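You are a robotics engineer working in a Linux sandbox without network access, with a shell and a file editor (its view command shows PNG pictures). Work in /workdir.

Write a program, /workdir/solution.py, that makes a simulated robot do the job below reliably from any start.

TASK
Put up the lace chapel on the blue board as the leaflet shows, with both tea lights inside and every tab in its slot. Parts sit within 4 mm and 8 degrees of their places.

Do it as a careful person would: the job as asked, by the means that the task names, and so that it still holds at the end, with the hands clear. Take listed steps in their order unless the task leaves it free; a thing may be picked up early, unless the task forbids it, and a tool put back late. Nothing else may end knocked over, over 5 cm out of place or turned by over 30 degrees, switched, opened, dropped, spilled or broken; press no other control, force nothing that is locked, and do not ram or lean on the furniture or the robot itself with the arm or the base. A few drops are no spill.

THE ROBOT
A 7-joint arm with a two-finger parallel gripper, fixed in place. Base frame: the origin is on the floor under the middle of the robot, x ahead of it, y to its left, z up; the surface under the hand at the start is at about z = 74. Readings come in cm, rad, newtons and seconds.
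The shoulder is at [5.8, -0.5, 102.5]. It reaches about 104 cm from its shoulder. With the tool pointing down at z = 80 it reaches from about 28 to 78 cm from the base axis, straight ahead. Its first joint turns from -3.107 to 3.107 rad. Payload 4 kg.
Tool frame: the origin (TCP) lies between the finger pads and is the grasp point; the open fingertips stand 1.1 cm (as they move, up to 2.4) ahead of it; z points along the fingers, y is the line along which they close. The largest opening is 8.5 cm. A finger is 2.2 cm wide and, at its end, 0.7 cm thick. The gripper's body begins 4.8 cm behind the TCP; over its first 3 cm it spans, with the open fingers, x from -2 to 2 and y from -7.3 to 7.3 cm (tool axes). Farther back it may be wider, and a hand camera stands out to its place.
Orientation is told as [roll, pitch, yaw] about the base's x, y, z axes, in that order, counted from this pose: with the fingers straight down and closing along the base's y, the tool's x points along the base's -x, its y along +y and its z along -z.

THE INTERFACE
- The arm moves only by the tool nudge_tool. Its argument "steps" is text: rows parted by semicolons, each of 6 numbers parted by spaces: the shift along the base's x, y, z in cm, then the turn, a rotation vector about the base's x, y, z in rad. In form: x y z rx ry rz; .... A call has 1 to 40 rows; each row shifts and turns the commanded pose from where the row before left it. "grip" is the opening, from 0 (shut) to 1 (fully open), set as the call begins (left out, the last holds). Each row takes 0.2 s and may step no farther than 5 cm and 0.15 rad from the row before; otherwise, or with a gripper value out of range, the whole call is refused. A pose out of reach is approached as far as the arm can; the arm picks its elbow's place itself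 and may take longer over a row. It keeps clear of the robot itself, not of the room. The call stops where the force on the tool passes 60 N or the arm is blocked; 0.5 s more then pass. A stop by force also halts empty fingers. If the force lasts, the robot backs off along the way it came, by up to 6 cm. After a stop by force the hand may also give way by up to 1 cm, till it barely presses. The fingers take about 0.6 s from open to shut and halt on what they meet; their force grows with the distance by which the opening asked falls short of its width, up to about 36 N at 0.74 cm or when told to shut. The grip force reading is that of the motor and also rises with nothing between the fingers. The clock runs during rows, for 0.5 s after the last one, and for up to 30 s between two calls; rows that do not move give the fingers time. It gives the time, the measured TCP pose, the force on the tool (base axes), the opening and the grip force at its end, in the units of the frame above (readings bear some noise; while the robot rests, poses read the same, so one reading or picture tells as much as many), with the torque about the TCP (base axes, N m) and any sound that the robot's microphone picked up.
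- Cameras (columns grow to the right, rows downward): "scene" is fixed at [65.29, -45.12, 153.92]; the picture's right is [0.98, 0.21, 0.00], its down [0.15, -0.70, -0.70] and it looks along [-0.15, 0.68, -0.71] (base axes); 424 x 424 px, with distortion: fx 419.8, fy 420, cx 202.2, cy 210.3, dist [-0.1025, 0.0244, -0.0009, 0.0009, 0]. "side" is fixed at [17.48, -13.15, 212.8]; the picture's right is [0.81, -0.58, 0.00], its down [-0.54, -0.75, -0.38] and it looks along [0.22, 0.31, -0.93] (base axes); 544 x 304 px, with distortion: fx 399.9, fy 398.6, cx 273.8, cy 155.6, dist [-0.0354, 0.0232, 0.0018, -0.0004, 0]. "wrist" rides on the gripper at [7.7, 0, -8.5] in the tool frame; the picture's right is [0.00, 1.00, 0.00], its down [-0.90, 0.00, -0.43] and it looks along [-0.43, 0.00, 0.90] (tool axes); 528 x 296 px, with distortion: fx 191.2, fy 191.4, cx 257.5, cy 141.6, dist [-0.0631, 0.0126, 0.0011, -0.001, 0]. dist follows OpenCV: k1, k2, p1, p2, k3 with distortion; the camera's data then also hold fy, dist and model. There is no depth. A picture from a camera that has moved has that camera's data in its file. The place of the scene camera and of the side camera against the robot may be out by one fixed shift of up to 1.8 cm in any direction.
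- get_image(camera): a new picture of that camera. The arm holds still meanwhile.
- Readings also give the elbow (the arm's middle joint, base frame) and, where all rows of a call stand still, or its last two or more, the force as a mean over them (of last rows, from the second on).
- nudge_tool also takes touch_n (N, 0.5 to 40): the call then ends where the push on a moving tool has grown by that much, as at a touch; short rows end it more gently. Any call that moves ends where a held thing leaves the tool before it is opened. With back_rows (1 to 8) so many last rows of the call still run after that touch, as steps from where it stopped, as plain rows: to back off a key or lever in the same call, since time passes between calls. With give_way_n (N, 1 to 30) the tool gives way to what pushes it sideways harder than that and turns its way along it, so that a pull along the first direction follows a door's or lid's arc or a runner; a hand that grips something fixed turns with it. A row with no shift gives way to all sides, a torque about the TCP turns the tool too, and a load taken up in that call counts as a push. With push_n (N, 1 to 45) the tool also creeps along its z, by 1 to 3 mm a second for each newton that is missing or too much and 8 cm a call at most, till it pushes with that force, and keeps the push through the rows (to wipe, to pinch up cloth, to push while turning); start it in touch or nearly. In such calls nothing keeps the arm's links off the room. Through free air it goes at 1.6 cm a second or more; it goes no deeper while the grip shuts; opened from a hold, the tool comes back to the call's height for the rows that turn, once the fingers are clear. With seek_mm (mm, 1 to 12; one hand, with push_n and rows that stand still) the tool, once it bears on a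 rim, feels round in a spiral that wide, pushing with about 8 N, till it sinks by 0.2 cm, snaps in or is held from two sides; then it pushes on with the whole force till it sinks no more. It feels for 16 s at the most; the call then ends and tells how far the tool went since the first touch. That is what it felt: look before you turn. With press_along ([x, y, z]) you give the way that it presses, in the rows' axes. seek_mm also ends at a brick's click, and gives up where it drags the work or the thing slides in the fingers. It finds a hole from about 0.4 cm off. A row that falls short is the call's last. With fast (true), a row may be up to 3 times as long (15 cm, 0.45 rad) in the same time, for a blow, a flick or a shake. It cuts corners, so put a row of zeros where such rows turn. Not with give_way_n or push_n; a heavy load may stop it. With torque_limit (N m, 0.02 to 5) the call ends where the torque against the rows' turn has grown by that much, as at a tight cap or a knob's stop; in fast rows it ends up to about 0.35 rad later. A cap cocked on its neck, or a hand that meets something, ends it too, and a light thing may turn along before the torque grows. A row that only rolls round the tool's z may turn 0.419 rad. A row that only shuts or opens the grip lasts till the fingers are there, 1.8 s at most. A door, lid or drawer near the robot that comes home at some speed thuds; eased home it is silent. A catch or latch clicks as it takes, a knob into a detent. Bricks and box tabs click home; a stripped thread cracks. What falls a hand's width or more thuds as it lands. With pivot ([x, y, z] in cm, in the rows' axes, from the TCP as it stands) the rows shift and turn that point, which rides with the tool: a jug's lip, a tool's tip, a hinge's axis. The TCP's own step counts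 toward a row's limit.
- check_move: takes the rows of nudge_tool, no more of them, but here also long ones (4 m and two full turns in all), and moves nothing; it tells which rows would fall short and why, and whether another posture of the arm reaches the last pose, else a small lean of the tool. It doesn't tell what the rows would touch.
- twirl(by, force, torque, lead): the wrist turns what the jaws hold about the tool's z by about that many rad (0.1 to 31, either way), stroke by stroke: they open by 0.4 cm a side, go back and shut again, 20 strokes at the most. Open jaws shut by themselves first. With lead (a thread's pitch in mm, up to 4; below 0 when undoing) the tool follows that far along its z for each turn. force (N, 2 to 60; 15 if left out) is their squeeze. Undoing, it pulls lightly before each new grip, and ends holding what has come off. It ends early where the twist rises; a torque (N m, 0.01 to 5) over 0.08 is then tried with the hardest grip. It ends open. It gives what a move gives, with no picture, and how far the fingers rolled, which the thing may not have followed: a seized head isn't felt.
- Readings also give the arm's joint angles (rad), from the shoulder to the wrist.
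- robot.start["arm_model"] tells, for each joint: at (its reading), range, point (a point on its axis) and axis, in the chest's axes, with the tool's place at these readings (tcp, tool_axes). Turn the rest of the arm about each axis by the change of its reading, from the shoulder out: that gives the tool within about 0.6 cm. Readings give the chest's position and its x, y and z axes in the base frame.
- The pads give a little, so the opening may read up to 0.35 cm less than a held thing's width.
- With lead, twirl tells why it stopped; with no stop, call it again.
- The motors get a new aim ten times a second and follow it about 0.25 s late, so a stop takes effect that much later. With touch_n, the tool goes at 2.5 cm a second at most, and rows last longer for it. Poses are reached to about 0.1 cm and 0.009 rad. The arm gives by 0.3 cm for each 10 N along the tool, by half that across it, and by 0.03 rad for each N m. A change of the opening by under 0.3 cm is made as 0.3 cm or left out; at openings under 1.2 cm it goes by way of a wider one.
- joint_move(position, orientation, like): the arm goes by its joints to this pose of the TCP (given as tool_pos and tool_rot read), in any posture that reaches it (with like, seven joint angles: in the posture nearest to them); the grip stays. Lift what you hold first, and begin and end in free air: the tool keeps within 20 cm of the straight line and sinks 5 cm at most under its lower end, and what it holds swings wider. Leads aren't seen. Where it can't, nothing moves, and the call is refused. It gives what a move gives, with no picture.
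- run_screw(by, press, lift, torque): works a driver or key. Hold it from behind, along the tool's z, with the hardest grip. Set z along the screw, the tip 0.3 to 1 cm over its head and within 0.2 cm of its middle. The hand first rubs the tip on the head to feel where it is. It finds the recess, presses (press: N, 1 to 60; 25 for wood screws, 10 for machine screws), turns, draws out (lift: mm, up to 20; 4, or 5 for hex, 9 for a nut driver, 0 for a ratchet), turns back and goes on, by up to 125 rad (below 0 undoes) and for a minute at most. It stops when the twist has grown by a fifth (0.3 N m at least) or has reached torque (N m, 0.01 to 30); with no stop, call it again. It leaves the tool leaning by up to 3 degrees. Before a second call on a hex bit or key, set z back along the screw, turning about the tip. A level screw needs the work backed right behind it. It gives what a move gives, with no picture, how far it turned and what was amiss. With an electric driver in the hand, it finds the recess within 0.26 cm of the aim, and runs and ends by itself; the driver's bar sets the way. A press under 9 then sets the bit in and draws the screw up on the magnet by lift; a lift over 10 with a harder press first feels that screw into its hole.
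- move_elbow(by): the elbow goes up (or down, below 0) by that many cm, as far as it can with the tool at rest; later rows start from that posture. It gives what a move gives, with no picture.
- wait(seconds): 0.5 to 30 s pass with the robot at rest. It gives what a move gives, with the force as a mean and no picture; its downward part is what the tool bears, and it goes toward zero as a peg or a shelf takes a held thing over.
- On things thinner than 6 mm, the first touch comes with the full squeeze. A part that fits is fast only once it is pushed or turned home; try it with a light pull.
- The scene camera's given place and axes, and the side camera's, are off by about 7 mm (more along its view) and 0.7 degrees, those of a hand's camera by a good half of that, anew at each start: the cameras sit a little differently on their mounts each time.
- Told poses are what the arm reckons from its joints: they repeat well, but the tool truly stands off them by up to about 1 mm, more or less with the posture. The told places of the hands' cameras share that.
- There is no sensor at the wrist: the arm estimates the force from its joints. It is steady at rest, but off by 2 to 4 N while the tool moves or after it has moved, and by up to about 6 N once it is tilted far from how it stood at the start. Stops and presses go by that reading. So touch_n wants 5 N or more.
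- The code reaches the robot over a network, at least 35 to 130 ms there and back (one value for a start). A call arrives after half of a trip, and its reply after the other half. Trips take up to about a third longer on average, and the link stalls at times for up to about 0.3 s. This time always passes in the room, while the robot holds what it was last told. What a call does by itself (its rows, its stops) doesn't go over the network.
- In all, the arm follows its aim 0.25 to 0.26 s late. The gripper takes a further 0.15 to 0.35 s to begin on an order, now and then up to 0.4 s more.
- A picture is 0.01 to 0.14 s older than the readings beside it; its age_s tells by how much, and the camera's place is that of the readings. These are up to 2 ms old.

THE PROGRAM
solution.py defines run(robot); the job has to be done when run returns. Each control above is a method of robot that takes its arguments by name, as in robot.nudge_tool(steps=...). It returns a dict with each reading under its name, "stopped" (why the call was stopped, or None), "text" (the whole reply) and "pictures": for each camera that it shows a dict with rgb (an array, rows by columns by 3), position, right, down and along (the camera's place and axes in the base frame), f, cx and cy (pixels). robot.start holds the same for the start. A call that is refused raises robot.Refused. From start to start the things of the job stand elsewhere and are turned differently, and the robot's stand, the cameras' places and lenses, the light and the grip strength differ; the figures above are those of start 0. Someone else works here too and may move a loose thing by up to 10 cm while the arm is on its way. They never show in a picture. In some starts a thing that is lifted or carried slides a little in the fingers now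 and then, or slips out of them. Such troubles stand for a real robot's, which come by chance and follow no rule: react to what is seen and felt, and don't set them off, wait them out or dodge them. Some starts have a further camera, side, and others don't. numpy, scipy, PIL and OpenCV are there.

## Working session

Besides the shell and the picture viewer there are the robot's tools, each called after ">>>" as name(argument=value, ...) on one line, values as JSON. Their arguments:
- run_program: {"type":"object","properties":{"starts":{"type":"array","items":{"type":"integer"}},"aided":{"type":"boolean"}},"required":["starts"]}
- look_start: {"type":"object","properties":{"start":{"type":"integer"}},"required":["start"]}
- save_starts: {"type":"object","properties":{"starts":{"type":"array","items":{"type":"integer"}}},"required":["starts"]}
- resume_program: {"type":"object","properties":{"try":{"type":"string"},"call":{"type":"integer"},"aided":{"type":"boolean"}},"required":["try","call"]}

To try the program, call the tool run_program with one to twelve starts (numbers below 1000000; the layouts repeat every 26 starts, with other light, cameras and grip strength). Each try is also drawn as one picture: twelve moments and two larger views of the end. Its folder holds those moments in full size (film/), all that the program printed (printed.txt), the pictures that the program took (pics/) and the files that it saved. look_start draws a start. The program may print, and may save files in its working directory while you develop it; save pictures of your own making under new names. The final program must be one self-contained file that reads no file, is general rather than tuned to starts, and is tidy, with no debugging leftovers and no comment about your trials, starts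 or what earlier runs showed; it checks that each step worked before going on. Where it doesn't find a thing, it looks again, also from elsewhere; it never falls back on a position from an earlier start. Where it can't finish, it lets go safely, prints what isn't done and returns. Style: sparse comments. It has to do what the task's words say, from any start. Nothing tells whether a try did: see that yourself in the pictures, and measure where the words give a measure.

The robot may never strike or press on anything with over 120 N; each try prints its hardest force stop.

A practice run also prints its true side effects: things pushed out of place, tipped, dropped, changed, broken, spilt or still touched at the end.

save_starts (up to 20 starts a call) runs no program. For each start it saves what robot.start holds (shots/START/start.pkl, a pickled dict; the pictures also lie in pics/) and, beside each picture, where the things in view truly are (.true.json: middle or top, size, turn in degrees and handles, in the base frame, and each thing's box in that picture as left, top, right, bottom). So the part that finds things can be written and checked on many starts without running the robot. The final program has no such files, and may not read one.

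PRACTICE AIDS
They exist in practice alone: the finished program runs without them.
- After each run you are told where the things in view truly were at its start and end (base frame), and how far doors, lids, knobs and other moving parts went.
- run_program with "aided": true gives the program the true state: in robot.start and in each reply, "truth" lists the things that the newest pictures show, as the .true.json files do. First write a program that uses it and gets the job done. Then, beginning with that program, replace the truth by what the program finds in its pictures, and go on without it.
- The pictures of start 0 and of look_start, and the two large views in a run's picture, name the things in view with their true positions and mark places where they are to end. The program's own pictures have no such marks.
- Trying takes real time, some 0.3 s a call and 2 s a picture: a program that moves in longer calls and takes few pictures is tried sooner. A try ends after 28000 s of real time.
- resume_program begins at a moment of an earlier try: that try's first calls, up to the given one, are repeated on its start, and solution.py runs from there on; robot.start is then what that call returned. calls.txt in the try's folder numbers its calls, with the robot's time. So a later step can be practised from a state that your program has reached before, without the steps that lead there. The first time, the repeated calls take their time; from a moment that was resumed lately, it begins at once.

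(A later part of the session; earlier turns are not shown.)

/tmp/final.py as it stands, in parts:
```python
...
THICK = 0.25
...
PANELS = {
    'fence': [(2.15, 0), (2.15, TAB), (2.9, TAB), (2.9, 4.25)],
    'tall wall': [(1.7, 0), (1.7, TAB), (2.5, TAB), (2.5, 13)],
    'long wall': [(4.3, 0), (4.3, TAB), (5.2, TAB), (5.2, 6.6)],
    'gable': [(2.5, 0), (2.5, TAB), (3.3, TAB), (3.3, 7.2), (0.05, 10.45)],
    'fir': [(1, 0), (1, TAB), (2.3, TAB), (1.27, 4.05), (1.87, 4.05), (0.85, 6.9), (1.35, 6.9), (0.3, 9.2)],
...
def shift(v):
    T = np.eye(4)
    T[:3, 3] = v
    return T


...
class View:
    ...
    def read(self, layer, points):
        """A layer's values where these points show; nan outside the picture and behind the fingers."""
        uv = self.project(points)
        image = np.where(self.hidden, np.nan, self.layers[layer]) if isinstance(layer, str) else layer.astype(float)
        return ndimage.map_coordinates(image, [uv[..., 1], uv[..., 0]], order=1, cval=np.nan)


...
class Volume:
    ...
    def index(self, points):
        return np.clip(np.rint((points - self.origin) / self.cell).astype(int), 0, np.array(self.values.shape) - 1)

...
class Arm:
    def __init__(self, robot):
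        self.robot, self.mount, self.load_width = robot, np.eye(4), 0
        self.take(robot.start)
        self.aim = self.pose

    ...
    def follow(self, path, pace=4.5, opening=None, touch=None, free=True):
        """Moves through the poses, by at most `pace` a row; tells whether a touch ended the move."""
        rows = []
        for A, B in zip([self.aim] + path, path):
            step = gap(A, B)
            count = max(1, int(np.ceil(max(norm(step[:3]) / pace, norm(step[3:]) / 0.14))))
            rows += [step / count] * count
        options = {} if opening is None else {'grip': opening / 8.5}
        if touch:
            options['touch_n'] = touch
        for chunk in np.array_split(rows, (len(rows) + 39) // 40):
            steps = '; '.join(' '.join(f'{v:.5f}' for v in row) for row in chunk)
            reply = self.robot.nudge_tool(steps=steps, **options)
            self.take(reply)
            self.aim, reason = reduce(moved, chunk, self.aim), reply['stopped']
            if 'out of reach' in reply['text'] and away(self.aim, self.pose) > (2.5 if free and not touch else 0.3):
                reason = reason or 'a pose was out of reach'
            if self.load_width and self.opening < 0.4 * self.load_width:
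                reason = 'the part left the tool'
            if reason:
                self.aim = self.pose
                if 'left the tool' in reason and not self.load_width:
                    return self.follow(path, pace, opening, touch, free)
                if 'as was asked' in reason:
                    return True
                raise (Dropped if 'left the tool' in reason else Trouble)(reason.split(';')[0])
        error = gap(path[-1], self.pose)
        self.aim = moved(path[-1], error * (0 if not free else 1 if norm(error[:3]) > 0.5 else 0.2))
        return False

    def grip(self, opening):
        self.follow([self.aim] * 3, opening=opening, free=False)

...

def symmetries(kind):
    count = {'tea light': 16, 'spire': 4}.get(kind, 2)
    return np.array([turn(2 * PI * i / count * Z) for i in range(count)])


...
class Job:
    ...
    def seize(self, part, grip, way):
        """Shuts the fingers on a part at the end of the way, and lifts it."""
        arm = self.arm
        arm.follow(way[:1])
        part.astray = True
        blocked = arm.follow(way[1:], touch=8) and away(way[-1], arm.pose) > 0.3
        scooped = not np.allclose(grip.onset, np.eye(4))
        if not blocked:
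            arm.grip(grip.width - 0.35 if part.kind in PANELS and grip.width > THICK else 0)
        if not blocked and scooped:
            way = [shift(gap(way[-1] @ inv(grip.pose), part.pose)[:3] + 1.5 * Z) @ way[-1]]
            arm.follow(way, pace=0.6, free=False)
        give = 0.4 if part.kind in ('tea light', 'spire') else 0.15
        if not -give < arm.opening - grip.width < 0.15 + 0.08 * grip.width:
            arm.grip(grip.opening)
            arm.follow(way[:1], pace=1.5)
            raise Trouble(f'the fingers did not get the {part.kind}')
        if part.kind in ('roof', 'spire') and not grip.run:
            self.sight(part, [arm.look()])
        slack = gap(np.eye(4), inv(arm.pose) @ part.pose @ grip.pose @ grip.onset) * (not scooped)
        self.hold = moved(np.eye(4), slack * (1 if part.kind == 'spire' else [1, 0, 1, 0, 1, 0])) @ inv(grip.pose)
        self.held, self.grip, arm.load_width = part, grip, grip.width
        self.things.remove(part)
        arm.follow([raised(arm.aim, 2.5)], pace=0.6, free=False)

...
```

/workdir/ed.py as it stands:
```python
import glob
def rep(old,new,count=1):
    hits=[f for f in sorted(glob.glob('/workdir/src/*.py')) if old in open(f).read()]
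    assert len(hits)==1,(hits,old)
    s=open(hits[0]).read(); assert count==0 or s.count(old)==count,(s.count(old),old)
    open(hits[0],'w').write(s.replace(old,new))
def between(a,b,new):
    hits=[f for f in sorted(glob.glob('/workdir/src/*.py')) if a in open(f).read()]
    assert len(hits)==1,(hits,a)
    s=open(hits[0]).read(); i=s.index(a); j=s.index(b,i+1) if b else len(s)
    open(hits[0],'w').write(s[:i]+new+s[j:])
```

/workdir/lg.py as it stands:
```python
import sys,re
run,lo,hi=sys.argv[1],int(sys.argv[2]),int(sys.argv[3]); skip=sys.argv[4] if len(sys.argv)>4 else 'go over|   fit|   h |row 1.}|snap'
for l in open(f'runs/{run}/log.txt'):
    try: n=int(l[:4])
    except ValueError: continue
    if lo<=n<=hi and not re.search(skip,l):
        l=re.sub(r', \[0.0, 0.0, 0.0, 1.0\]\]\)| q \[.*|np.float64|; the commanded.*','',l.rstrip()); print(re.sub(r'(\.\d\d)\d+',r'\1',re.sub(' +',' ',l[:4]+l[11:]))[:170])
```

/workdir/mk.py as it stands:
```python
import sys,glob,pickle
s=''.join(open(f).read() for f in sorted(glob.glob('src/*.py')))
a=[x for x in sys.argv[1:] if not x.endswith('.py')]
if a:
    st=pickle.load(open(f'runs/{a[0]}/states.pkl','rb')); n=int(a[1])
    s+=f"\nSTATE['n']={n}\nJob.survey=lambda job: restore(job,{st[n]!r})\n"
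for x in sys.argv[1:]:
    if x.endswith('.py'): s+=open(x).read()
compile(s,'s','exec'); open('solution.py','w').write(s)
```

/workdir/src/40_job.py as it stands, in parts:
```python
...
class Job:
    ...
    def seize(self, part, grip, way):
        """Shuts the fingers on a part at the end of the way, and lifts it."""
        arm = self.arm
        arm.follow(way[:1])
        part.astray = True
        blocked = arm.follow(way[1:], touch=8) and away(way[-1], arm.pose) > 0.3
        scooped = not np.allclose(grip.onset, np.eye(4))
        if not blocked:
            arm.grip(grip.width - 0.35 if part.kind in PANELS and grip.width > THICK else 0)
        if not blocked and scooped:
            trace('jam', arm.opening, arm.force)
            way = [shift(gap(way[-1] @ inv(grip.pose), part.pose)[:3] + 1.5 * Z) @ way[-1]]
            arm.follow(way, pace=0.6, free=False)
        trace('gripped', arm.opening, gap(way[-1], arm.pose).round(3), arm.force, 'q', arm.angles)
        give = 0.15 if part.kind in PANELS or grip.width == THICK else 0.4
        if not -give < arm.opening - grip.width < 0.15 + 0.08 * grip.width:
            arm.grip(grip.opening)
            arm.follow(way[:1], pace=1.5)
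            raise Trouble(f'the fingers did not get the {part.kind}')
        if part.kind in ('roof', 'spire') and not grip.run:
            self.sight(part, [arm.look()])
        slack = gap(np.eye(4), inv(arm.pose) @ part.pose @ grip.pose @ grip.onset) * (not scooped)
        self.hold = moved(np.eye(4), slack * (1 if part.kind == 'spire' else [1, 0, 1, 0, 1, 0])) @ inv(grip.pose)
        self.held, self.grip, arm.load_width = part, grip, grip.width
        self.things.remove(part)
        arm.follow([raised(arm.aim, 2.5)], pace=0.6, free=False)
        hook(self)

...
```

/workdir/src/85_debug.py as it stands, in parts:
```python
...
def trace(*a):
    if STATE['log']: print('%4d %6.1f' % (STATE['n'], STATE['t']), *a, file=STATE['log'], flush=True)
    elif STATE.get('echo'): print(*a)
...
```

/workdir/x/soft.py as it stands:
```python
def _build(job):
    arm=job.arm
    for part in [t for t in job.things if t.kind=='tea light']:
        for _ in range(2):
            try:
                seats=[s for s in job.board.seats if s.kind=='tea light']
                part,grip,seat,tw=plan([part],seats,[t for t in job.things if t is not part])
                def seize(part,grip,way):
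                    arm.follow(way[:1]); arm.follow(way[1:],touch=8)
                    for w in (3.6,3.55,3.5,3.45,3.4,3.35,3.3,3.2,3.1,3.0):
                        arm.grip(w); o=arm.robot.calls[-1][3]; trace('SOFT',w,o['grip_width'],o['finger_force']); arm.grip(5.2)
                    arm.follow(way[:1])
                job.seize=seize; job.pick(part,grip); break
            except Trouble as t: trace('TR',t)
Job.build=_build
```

>>> run_program(starts=[526,530,104], aided=true)

```text
start 526: the program ran to its end; ended at 188 s after 108 calls; force stops 0; side effects: none; picture: runs/039_start526/film.png
truly, at the start (base frame, cm): blue slotted board middle [45.5, 25.8, 75.1], turned 134.0 degrees; lace fence middle [22.3, 36.8, 76.8], turned -45.0 degrees; lace fence middle [25.0, 39.5, 76.8], turned -45.0 degrees; lace fence middle [27.7, 42.2, 76.8], turned -45.0 degrees; lace fence middle [30.4, 44.9, 76.8], turned -45.0 degrees; tall lace wall middle [33.1, 47.7, 81.1], turned -45.0 degrees; tall lace wall middle [35.8, 50.3, 81.1], turned -45.0 degrees; tall lace wall middle [38.5, 53.0, 81.1], turned -45.0 degrees; tall lace wall middle [41.2, 55.7, 81.1], turned -45.0 degrees; lace fir middle [61.7, 4.4, 79.2], turned -38.0 degrees; lace fir middle [64.0, 7.4, 79.2], turned -38.0 degrees; lace fir middle [66.4, 10.4, 79.2], turned -38.0 degrees; long lace wall middle [68.7, 13.4, 77.9], turned -38.0 degrees; long lace wall middle [71.0, 16.4, 77.9], turned -38.0 degrees; lace gable middle [73.4, 19.4, 79.9], turned -38.0 degrees; lace gable middle [75.7, 22.4, 79.9], turned -38.0 degrees
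truly, at the end (base frame, cm): blue slotted board middle [45.5, 25.8, 75.1], turned 134.0 degrees; lace fence middle [22.3, 36.8, 76.8], turned -45.0 degrees; lace fence middle [25.0, 39.5, 76.8], turned -45.0 degrees; lace fence middle [27.7, 42.2, 76.8], turned -45.0 degrees; lace fence middle [30.4, 44.9, 76.8], turned -45.0 degrees; tall lace wall middle [33.1, 47.7, 81.1], turned -45.0 degrees; tall lace wall middle [35.8, 50.3, 81.1], turned -45.0 degrees; tall lace wall middle [38.5, 53.0, 81.1], turned -45.0 degrees; tall lace wall middle [41.2, 55.7, 81.1], turned -45.0 degrees; lace fir middle [61.7, 4.4, 79.2], turned -38.0 degrees; lace fir middle [64.0, 7.4, 79.2], turned -38.0 degrees; lace fir middle [66.4, 10.4, 79.2], turned -38.0 degrees; long lace wall middle [68.7, 13.4, 77.9], turned -38.0 degrees; long lace wall middle [71.0, 16.4, 77.9], turned -38.0 degrees; lace gable middle [73.4, 19.4, 79.9], turned -38.0 degrees; lace gable middle [75.7, 22.4, 79.9], turned -38.0 degrees
Not in place: 2 x tea light, 2 x long wall, 2 x gable, 4 x tall wall, 1 x spire, 1 x roof, 4 x fence, 3 x fir

start 530: the program ran to its end; ended at 188 s after 109 calls; force stops 0; side effects: none; picture: runs/039_start530/film.png
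truly, at the start (base frame, cm): blue slotted board middle [46.4, -27.4, 75.1], turned -157.0 degrees; lace fence middle [30.1, -7.2, 76.8], turned -88.0 degrees; lace fence middle [33.9, -7.1, 76.8], turned -88.0 degrees; lace fence middle [37.7, -6.9, 76.8], turned -88.0 degrees; lace fence middle [41.5, -6.8, 76.8], turned -88.0 degrees; tall lace wall middle [45.5, -6.6, 81.1], turned -88.0 degrees; tall lace wall middle [49.3, -6.4, 81.1], turned -88.0 degrees; tall lace wall middle [53.1, -6.3, 81.1], turned -88.0 degrees; tall lace wall middle [56.8, -6.1, 81.1], turned -88.0 degrees; lace fir middle [39.1, -58.4, 79.2], turned -86.0 degrees; lace fir middle [42.9, -58.2, 79.2], turned -86.0 degrees; lace fir middle [46.7, -57.9, 79.2], turned -86.0 degrees; long lace wall middle [50.5, -57.7, 77.9], turned -86.0 degrees; long lace wall middle [54.3, -57.4, 77.9], turned -86.0 degrees; lace gable middle [58.0, -57.1, 79.9], turned -86.0 degrees; lace gable middle [61.8, -56.9, 79.9], turned -86.0 degrees
truly, at the end (base frame, cm): blue slotted board middle [46.4, -27.4, 75.1], turned -157.0 degrees; lace fence middle [30.1, -7.2, 76.8], turned -88.0 degrees; lace fence middle [33.9, -7.1, 76.8], turned -88.0 degrees; lace fence middle [37.7, -6.9, 76.8], turned -88.0 degrees; lace fence middle [41.5, -6.8, 76.8], turned -88.0 degrees; tall lace wall middle [45.5, -6.6, 81.1], turned -88.0 degrees; tall lace wall middle [49.3, -6.4, 81.1], turned -88.0 degrees; tall lace wall middle [53.1, -6.3, 81.1], turned -88.0 degrees; tall lace wall middle [56.8, -6.1, 81.1], turned -88.0 degrees; lace fir middle [39.1, -58.4, 79.2], turned -86.0 degrees; lace fir middle [42.9, -58.2, 79.2], turned -86.0 degrees; lace fir middle [46.7, -57.9, 79.2], turned -86.0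 degrees; long lace wall middle [50.5, -57.7, 77.9], turned -86.0 degrees; long lace wall middle [54.3, -57.4, 77.9], turned -86.0 degrees; lace gable middle [58.0, -57.1, 79.9], turned -86.0 degrees; lace gable middle [61.8, -56.9, 79.9], turned -86.0 degrees
Not in place: 2 x tea light, 2 x long wall, 2 x gable, 4 x tall wall, 1 x spire, 1 x roof, 4 x fence, 3 x fir

start 104: the program ran to its end; ended at 191 s after 106 calls; force stops 0; side effects: none; picture: runs/039_start104/film.png
truly, at the start (base frame, cm): blue slotted board middle [55.3, 22.1, 75.1], turned -136.0 degrees; lace fence middle [28.5, 31.1, 76.8], turned -41.0 degrees; lace fence middle [31.0, 34.0, 76.8], turned -41.0 degrees; lace fence middle [33.4, 36.9, 76.8], turned -41.0 degrees; lace fence middle [35.9, 39.7, 76.8], turned -41.0 degrees; tall lace wall middle [38.5, 42.7, 81.1], turned -41.0 degrees; tall lace wall middle [41.0, 45.5, 81.1], turned -41.0 degrees; tall lace wall middle [43.5, 48.4, 81.1], turned -41.0 degrees; tall lace wall middle [46.0, 51.3, 81.1], turned -41.0 degrees; lace fir middle [69.6, -2.6, 79.2], turned -20.0 degrees; lace fir middle [70.9, 1.0, 79.2], turned -20.0 degrees; lace fir middle [72.2, 4.5, 79.2], turned -20.0 degrees; long lace wall middle [73.5, 8.1, 77.9], turned -20.0 degrees; long lace wall middle [74.7, 11.7, 77.9], turned -20.0 degrees; lace gable middle [76.0, 15.3, 79.9], turned -20.0 degrees; lace gable middle [77.3, 18.9, 79.9], turned -20.0 degrees
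truly, at the end (base frame, cm): blue slotted board middle [55.3, 22.1, 75.1], turned -136.0 degrees; lace fence middle [28.5, 31.1, 76.8], turned -41.0 degrees; lace fence middle [31.0, 34.0, 76.8], turned -41.0 degrees; lace fence middle [33.4, 36.9, 76.8], turned -41.0 degrees; lace fence middle [35.9, 39.7, 76.8], turned -41.0 degrees; tall lace wall middle [38.5, 42.7, 81.1], turned -41.0 degrees; tall lace wall middle [41.0, 45.5, 81.1], turned -41.0 degrees; tall lace wall middle [43.5, 48.4, 81.1], turned -41.0 degrees; tall lace wall middle [46.0, 51.3, 81.1], turned -41.0 degrees; lace fir middle [69.6, -2.6, 79.2], turned -20.0 degrees; lace fir middle [70.9, 1.0, 79.2], turned -20.0 degrees; lace fir middle [72.2, 4.5, 79.2], turned -20.0 degrees; long lace wall middle [73.5, 8.1, 77.9], turned -20.0 degrees; long lace wall middle [74.7, 11.7, 77.9], turned -20.0 degrees; lace gable middle [76.0, 15.3, 79.9], turned -20.0 degrees; lace gable middle [77.3, 18.9, 79.9], turned -20.0 degrees
Not in place: 2 x tea light, 2 x long wall, 2 x gable, 4 x tall wall, 1 x spire, 1 x roof, 4 x fence, 3 x fir
```

```bash
cd /workdir && for d in $(ls -dt runs/* | head -3); do echo $d; grep SOFT $d/log.txt | awk '{printf "%s:%s/%s ", $4,$5,$6; if ($4=="3.0") print ""}'; done; python3 fin.py >/dev/null
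```

```text
runs/039_start526
3.6:3.6/0.1 3.55:3.6/0.1 3.5:3.55/1.6 3.45:3.52/2.8 3.4:3.44/0.0 3.35:3.4/2.9 3.3:3.4/3.1 3.2:3.4/6.4 3.1:3.4/14.1 3.0:3.4/19.4 
3.6:3.55/0.0 3.55:3.55/0.0 3.5:3.55/2.5 3.45:3.55/4.1 3.4:3.55/3.8 3.35:3.52/6.9 3.3:3.52/7.8 3.2:3.52/15.7 3.1:3.52/21.6 3.0:3.52/23.0 
runs/039_start104
3.6:3.57/0.0 3.55:3.57/0.1 3.5:3.53/1.6 3.45:3.53/2.8 3.4:3.53/3.7 3.35:3.53/4.0 3.3:3.53/6.0 3.2:3.53/10.2 3.1:3.53/16.4 3.0:3.5/20.3 
3.6:3.61/0.0 3.55:3.61/0.1 3.5:3.57/1.6 3.45:3.53/3.0 3.4:3.53/3.3 3.35:3.53/7.1 3.3:3.53/6.7 3.2:3.53/13.5 3.1:3.53/16.3 3.0:3.53/19.6 
runs/039_start530
3.6:3.64/0.1 3.55:3.56/0.2 3.5:3.56/1.4 3.45:3.56/1.7 3.4:3.56/2.3 3.35:3.56/4.0 3.3:3.56/4.1 3.2:3.56/7.7 3.1:3.56/10.5 3.0:3.52/12.3 
3.6:3.64/0.0 3.55:3.56/0.1 3.5:3.56/0.2 3.45:3.56/1.4 3.4:3.56/2.6 3.35:3.56/4.1 3.3:3.56/4.5 3.2:3.52/6.6 3.1:3.52/10.8 3.0:3.52/12.2 
```

```bash
cd /workdir && python3 - <<'E'
s=open('x/soft.py').read()
a=s.index("                    for w in"); b=s.index("                    arm.follow(way[:1])\n                job")
s=s[:a]+"""                    for seq in [(3.85,3.53,3.2)]*8+[(3.85,3.53,3.2,2.85,2.5)]:
                        r=[]
                        for w in seq:
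                            arm.grip(w); o=arm.robot.calls[-1][3]; r.append('%.2f/%.0f'%(o['grip_width'],o['finger_force']))
                        trace('SOFT',','.join(r[2:])); arm.grip(5.2)
                        arm.follow([way[-1]@shift(np.random.uniform(-.25,.25)*Y)],free=False)
"""+s[b:]
open('x/soft.py','w').write(s)
E
python3 mk.py x/soft.py
```

```text
(no output)
```

>>> run_program(starts=[526,529,10], aided=true)

```text
start 526: the program ran to its end; ended at 245 s after 160 calls; force stops 0; side effects: none; picture: runs/040_start526/film.png
truly, at the start (base frame, cm): blue slotted board middle [45.5, 25.8, 75.1], turned 134.0 degrees; lace fence middle [22.3, 36.8, 76.8], turned -45.0 degrees; lace fence middle [25.0, 39.5, 76.8], turned -45.0 degrees; lace fence middle [27.7, 42.2, 76.8], turned -45.0 degrees; lace fence middle [30.4, 44.9, 76.8], turned -45.0 degrees; tall lace wall middle [33.1, 47.7, 81.1], turned -45.0 degrees; tall lace wall middle [35.8, 50.3, 81.1], turned -45.0 degrees; tall lace wall middle [38.5, 53.0, 81.1], turned -45.0 degrees; tall lace wall middle [41.2, 55.7, 81.1], turned -45.0 degrees; lace fir middle [61.7, 4.4, 79.2], turned -38.0 degrees; lace fir middle [64.0, 7.4, 79.2], turned -38.0 degrees; lace fir middle [66.4, 10.4, 79.2], turned -38.0 degrees; long lace wall middle [68.7, 13.4, 77.9], turned -38.0 degrees; long lace wall middle [71.0, 16.4, 77.9], turned -38.0 degrees; lace gable middle [73.4, 19.4, 79.9], turned -38.0 degrees; lace gable middle [75.7, 22.4, 79.9], turned -38.0 degrees
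truly, at the end (base frame, cm): blue slotted board middle [45.5, 25.8, 75.1], turned 134.0 degrees; lace fence middle [22.3, 36.8, 76.8], turned -45.0 degrees; lace fence middle [25.0, 39.5, 76.8], turned -45.0 degrees; lace fence middle [27.7, 42.2, 76.8], turned -45.0 degrees; lace fence middle [30.4, 44.9, 76.8], turned -45.0 degrees; tall lace wall middle [33.1, 47.7, 81.1], turned -45.0 degrees; tall lace wall middle [35.8, 50.3, 81.1], turned -45.0 degrees; tall lace wall middle [38.5, 53.0, 81.1], turned -45.0 degrees; tall lace wall middle [41.2, 55.7, 81.1], turned -45.0 degrees; lace fir middle [61.7, 4.4, 79.2], turned -38.0 degrees; lace fir middle [64.0, 7.4, 79.2], turned -38.0 degrees; lace fir middle [66.4, 10.4, 79.2], turned -38.0 degrees; long lace wall middle [68.7, 13.4, 77.9], turned -38.0 degrees; long lace wall middle [71.0, 16.4, 77.9], turned -38.0 degrees; lace gable middle [73.4, 19.4, 79.9], turned -38.0 degrees; lace gable middle [75.7, 22.4, 79.9], turned -38.0 degrees
Not in place: 2 x tea light, 2 x long wall, 2 x gable, 4 x tall wall, 1 x spire, 1 x roof, 4 x fence, 3 x fir

start 529: the program ran to its end; ended at 241 s after 160 calls; force stops 0; side effects: none; picture: runs/040_start529/film.png
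truly, at the start (base frame, cm): blue slotted board middle [43.4, -23.8, 75.1], turned 176.0 degrees; lace fence middle [38.0, -6.7, 76.8], turned -83.0 degrees; lace fence middle [41.8, -6.2, 76.8], turned -83.0 degrees; lace fence middle [45.6, -5.8, 76.8], turned -83.0 degrees; lace fence middle [49.3, -5.3, 76.8], turned -83.0 degrees; tall lace wall middle [53.2, -4.9, 81.1], turned -83.0 degrees; tall lace wall middle [57.0, -4.4, 81.1], turned -83.0 degrees; tall lace wall middle [60.8, -4.0, 81.1], turned -83.0 degrees; tall lace wall middle [64.6, -3.5, 81.1], turned -83.0 degrees; lace fir middle [33.8, -51.5, 79.2], turned -102.0 degrees; lace fir middle [37.5, -52.2, 79.2], turned -102.0 degrees; lace fir middle [41.2, -53.0, 79.2], turned -102.0 degrees; long lace wall middle [45.0, -53.8, 77.9], turned -102.0 degrees; long lace wall middle [48.7, -54.6, 77.9], turned -102.0 degrees; lace gable middle [52.4, -55.3, 79.9], turned -102.0 degrees; lace gable middle [56.1, -56.1, 79.9], turned -102.0 degrees
truly, at the end (base frame, cm): blue slotted board middle [43.4, -23.8, 75.1], turned 176.0 degrees; lace fence middle [38.0, -6.7, 76.8], turned -83.0 degrees; lace fence middle [41.8, -6.2, 76.8], turned -83.0 degrees; lace fence middle [45.6, -5.8, 76.8], turned -83.0 degrees; lace fence middle [49.3, -5.3, 76.8], turned -83.0 degrees; tall lace wall middle [53.2, -4.9, 81.1], turned -83.0 degrees; tall lace wall middle [57.0, -4.4, 81.1], turned -83.0 degrees; tall lace wall middle [60.8, -4.0, 81.1], turned -83.0 degrees; tall lace wall middle [64.6, -3.5, 81.1], turned -83.0 degrees; lace fir middle [33.8, -51.5, 79.2], turned -102.0 degrees; lace fir middle [37.5, -52.2, 79.2], turned -102.0 degrees; lace fir middle [41.2, -53.0, 79.2], turned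 -102.0 degrees; long lace wall middle [45.0, -53.8, 77.9], turned -102.0 degrees; long lace wall middle [48.7, -54.6, 77.9], turned -102.0 degrees; lace gable middle [52.4, -55.3, 79.9], turned -102.0 degrees; lace gable middle [56.1, -56.1, 79.9], turned -102.0 degrees
Not in place: 2 x tea light, 2 x long wall, 2 x gable, 4 x tall wall, 1 x spire, 1 x roof, 4 x fence, 3 x fir

start 10: the program ran to its end; ended at 253 s after 163 calls; force stops 0; side effects: none; picture: runs/040_start10/film.png
truly, at the start (base frame, cm): blue slotted board middle [46.4, -27.4, 75.1], turned -156.0 degrees; lace fence middle [30.1, -7.2, 76.8], turned -88.0 degrees; lace fence middle [33.9, -7.1, 76.8], turned -88.0 degrees; lace fence middle [37.7, -6.9, 76.8], turned -88.0 degrees; lace fence middle [41.5, -6.8, 76.8], turned -88.0 degrees; tall lace wall middle [45.5, -6.6, 81.1], turned -88.0 degrees; tall lace wall middle [49.3, -6.4, 81.1], turned -88.0 degrees; tall lace wall middle [53.1, -6.3, 81.1], turned -88.0 degrees; tall lace wall middle [56.9, -6.1, 81.1], turned -88.0 degrees; lace fir middle [39.1, -58.4, 79.2], turned -86.0 degrees; lace fir middle [42.9, -58.2, 79.2], turned -86.0 degrees; lace fir middle [46.7, -57.9, 79.2], turned -86.0 degrees; long lace wall middle [50.5, -57.6, 77.9], turned -86.0 degrees; long lace wall middle [54.3, -57.4, 77.9], turned -86.0 degrees; lace gable middle [58.1, -57.1, 79.9], turned -86.0 degrees; lace gable middle [61.9, -56.8, 79.9], turned -86.0 degrees
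truly, at the end (base frame, cm): blue slotted board middle [46.4, -27.4, 75.1], turned -156.0 degrees; lace fence middle [30.1, -7.2, 76.8], turned -88.0 degrees; lace fence middle [33.9, -7.1, 76.8], turned -88.0 degrees; lace fence middle [37.7, -6.9, 76.8], turned -88.0 degrees; lace fence middle [41.5, -6.8, 76.8], turned -88.0 degrees; tall lace wall middle [45.5, -6.6, 81.1], turned -88.0 degrees; tall lace wall middle [49.3, -6.4, 81.1], turned -88.0 degrees; tall lace wall middle [53.1, -6.3, 81.1], turned -88.0 degrees; tall lace wall middle [56.9, -6.1, 81.1], turned -88.0 degrees; lace fir middle [39.1, -58.4, 79.2], turned -86.0 degrees; lace fir middle [42.9, -58.2, 79.2], turned -86.0 degrees; lace fir middle [46.7, -57.9, 79.2], turned -86.0 degrees; long lace wall middle [50.5, -57.6, 77.9], turned -86.0 degrees; long lace wall middle [54.3, -57.4, 77.9], turned -86.0 degrees; lace gable middle [58.1, -57.1, 79.9], turned -86.0 degrees; lace gable middle [61.9, -56.8, 79.9], turned -86.0 degrees
Not in place: 2 x tea light, 2 x long wall, 2 x gable, 4 x tall wall, 1 x spire, 1 x roof, 4 x fence, 3 x fir
```

```bash
cd /workdir && for d in $(ls -dt runs/* | head -3); do echo $d; grep SOFT $d/log.txt | awk '{printf "%s ", $4; if (NR%9==0) print ""}'; done; python3 fin.py >/dev/null
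```

```text
runs/040_start10
3.51/15 3.51/16 3.51/16 3.51/16 3.51/16 3.51/16 3.51/16 3.51/16 3.51/16,3.51/33,3.37/38 
3.51/16 3.51/16 3.51/16 3.51/16 3.51/16 3.51/16 3.51/17 3.51/17 3.51/16,3.48/33,3.40/40 
runs/040_start526
3.52/16 3.48/15 3.48/16 3.48/16 3.48/16 3.48/16 3.48/15 3.48/17 3.48/16,3.31/22,3.19/37 
3.52/16 3.52/16 3.52/16 3.52/15 3.52/15 3.52/16 3.52/15 3.52/15 3.52/16,3.48/38,3.48/39 
runs/040_start529
3.52/13 3.52/12 3.52/13 3.52/11 3.52/12 3.52/12 3.52/12 3.52/12 3.52/12,3.52/25,3.41/36 
3.52/12 3.52/12 3.52/12 3.52/12 3.52/12 3.48/12 3.48/12 3.48/12 3.48/12,3.48/24,3.35/37 
```

```bash
cd /workdir && python3 - <<'E'
from ed import *
rep("""        scooped = not np.allclose(grip.onset, np.eye(4))
        if not blocked:
            arm.grip(grip.width - 0.35 if part.kind in PANELS and grip.width > THICK else 0)
""","""        scooped, openings = not np.allclose(grip.onset, np.eye(4)), closing(part.kind, grip.width)
        for opening in [] if blocked else openings:
            arm.grip(opening)
""")
rep("""        give = 0.15 if part.kind in PANELS or grip.width == THICK else 0.4
        if not -give < arm.opening - grip.width < 0.15 + 0.08 * grip.width:
""","""        least = max(openings[-1] + 0.1, 0.7 * grip.width - 0.1)
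        if not least < arm.opening < 1.08 * grip.width + 0.15:
""")
rep("self.held, self.grip, arm.load_width = part, grip, grip.width","self.held, self.grip, arm.load_width = part, grip, least")
rep("if self.load_width and self.opening < 0.4 * self.load_width:","if self.load_width and self.opening < self.load_width:")
rep("""def symmetries(kind):""",'''def closing(kind, width):
    """The openings to ask for in turn; a hard or sudden squeeze spoils a tea light, or a panel held by its edges."""
    tender = kind == 'tea light' or kind in PANELS and width > THICK
    return [width + 0.3, width - 0.02, width - 0.35] if tender else [0]


def symmetries(kind):''')
E
sed -i 's/load_width/least_opening/g' src/*.py x/*.py; grep -n "least_opening" src/*.py | cut -c1-150; python3 fin.py /tmp/final.py; python3 mk.py; cat x/tea.py; python3 lg.py 038_start521 62 97 | cut -c1-160 | head -20;  python3 lg.py 038_start522 92 115 | cut -c1-200 | head -6
```

```text
src/30_arm.py:7:        self.robot, self.mount, self.least_opening = robot, np.eye(4), 0
src/30_arm.py:48:            if self.least_opening and self.opening < self.least_opening:
src/30_arm.py:52:                if 'left the tool' in reason and not self.least_opening:
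src/40_job.py:608:        self.held, self.grip, arm.least_opening = part, grip, least
src/40_job.py:671:        part.base, part.local, self.held, arm.least_opening = None, pose, None, 0
unused score in search
unused score in search
1821 lines

def _treat(job):
    arm=job.arm; case=(layout(job)-8)%26
    part=min([t for t in job.things if t.kind=='tea light'],key=lambda t:abs(norm(t.pose[:2,3])-55))
    seats=[s for s in job.board.seats if s.kind=='tea light']
    _,grip,_,_=plan([part],seats[:1],[t for t in job.things if t is not part])
    what=['drop4','drop6','drop8','drop10','drop13','side','regrip','press30','flame6','flame20','gripflame','none'][case%12]
    print('TREAT',what); trace('TREAT',what)
    if what=='none': return
    if 'flame' in what:
        T=part.pose@turn(np.arctan2(grip.pose[1,1],grip.pose[0,1])*Z-PI/2*Z)@DOWN
        if what=='gripflame':
            T=raised(T,2.1+tip_length(0.5)); job.descend(job.go_over(T,5,3),0); arm.grip(0); print('flame width',arm.opening); arm.grip(3)
        else:
            T=raised(T,3.5+tip_length(0)); job.descend(job.go_over(T,5,0),0); arm.follow([raised(T,-2.2)],pace=.2,touch=int(what[5:])); print('touch at',arm.pose[2,3]-tip_length(0)-TABLE,arm.force)
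        arm.follow([raised(arm.aim,6)]); part.astray=True; return
    job.pick(part,grip); goal=part.pose@grip.pose
    if what[:4]=='drop':
        arm.follow([raised(goal,int(what[4:]))]); arm.least_opening=0; arm.grip(5.2); job.let_go(part.pose)
    elif what=='press30':
        arm.follow([raised(goal,-1.5)],pace=.3,touch=30); print(arm.force); job.let_go(part.pose)
    elif what=='regrip':
        arm.follow([raised(goal,0.05)]); arm.least_opening=0
        for i in range(25):
            arm.grip(5.2); arm.follow([raised(goal,0.05*i)]); arm.grip(0)
        job.let_go(part.pose)
    else:
        arm.follow([raised(goal,4)@turn(0.9*X)]); arm.least_opening=0; arm.grip(5.2); arm.follow([raised(arm.aim,3)]); job.let_go(part.pose)
def _build2(job):
    _H['rng0']=_H['rng']
    try: _treat(job)
    except Trouble as t:
        print('treat',t)
        if job.held: job.give_up_load(t)
    _build(job)
Job.build=_build2
 64 gripped 3.47 [ 0.01 0.00 0.01 -0.00 0.00 0. ] [ 0.8 -0.9 1.1]
 65 low way [3.8 3.8 3.8 5.3 6.3 6.3 6. 3.8 3.8 3.8 3.8 3.8 3.8 3.8 3.8 3.8]
 67 sight board n 160 support 46.0 share 0.90 [ 48.01 -20.19 -104.5 ] moved [0.03 0.01 0. ]
 69 sight board n 157 support 44.0 share 0.94 [ 48.03 -20.18 -104.49] moved [-0.01 0.01 0.01]
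 76 SET tea light left -0.00
 80 sight board n 193 support 62.0 share 0.91 [ 48.03 -20.16 -104.45] moved [-0.02 -0.01 0.04]
 80 sight tea light n 16 support 7.2 share 0.48 [ 52.44 -14.26 -14.49] moved [-0.01 0.03 0. ]
 80 others [([52.45, -14.25, -14.49], [18.0, 8.29, 0.55]), ([61.77, -15.13, -3.44], [0.0, 0.0, 0.06])]
 96 sight board n 1740 support 609.0 share 0.96 [ 48.02 -20.14 -104.52] moved [-0.01 -0.01 -0.07]
 96 sight narrow rack n 306 support 24.0 share 1.00 [48.78 3.45 0.19] moved [ 0.01 -0.02 -0.12]
 96 FOUND 1.76 ('tea light', [[-0.17, -0.98, -0.01, 52.42], [0.98, -0.17, -0.03, -14.23], [0.03, -0.02, 0.99, 75.76]
 96 CHECK tea light [-0.03 -0.01 0.07] [0.5 2.2 0. ]
 96 plan cost 1.3
 96 == tea light [ 66.43 -52.45 3.44] to [3.9 2.8 0. ] grasp [-0.2 0.2 3. ] lean 15 cost 1.3
 92 SET tea light left -0.01
 96 sight board n 112 support 44.0 share 0.88 [ 61.35 10.52 -122.57] moved [-0.01 -0.01 0.01]
 96 sight tea light n 16 support 8.0 share 0.53 [67.14 14.95 57.42] moved [ 0.05 0.31 -0. ]
 96 others [([67.29, 15.1, 57.42], [15.0, 6.61, 0.45])]
 96 CHECK tea light [-0.05 -0.31 0. ] [ 0. 0. -0.]
 114 sight board n 1650 support 561.0 share 0.97 [ 61.37 10.57 -122.56] moved [-0.05 -0.01 0.01]
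```

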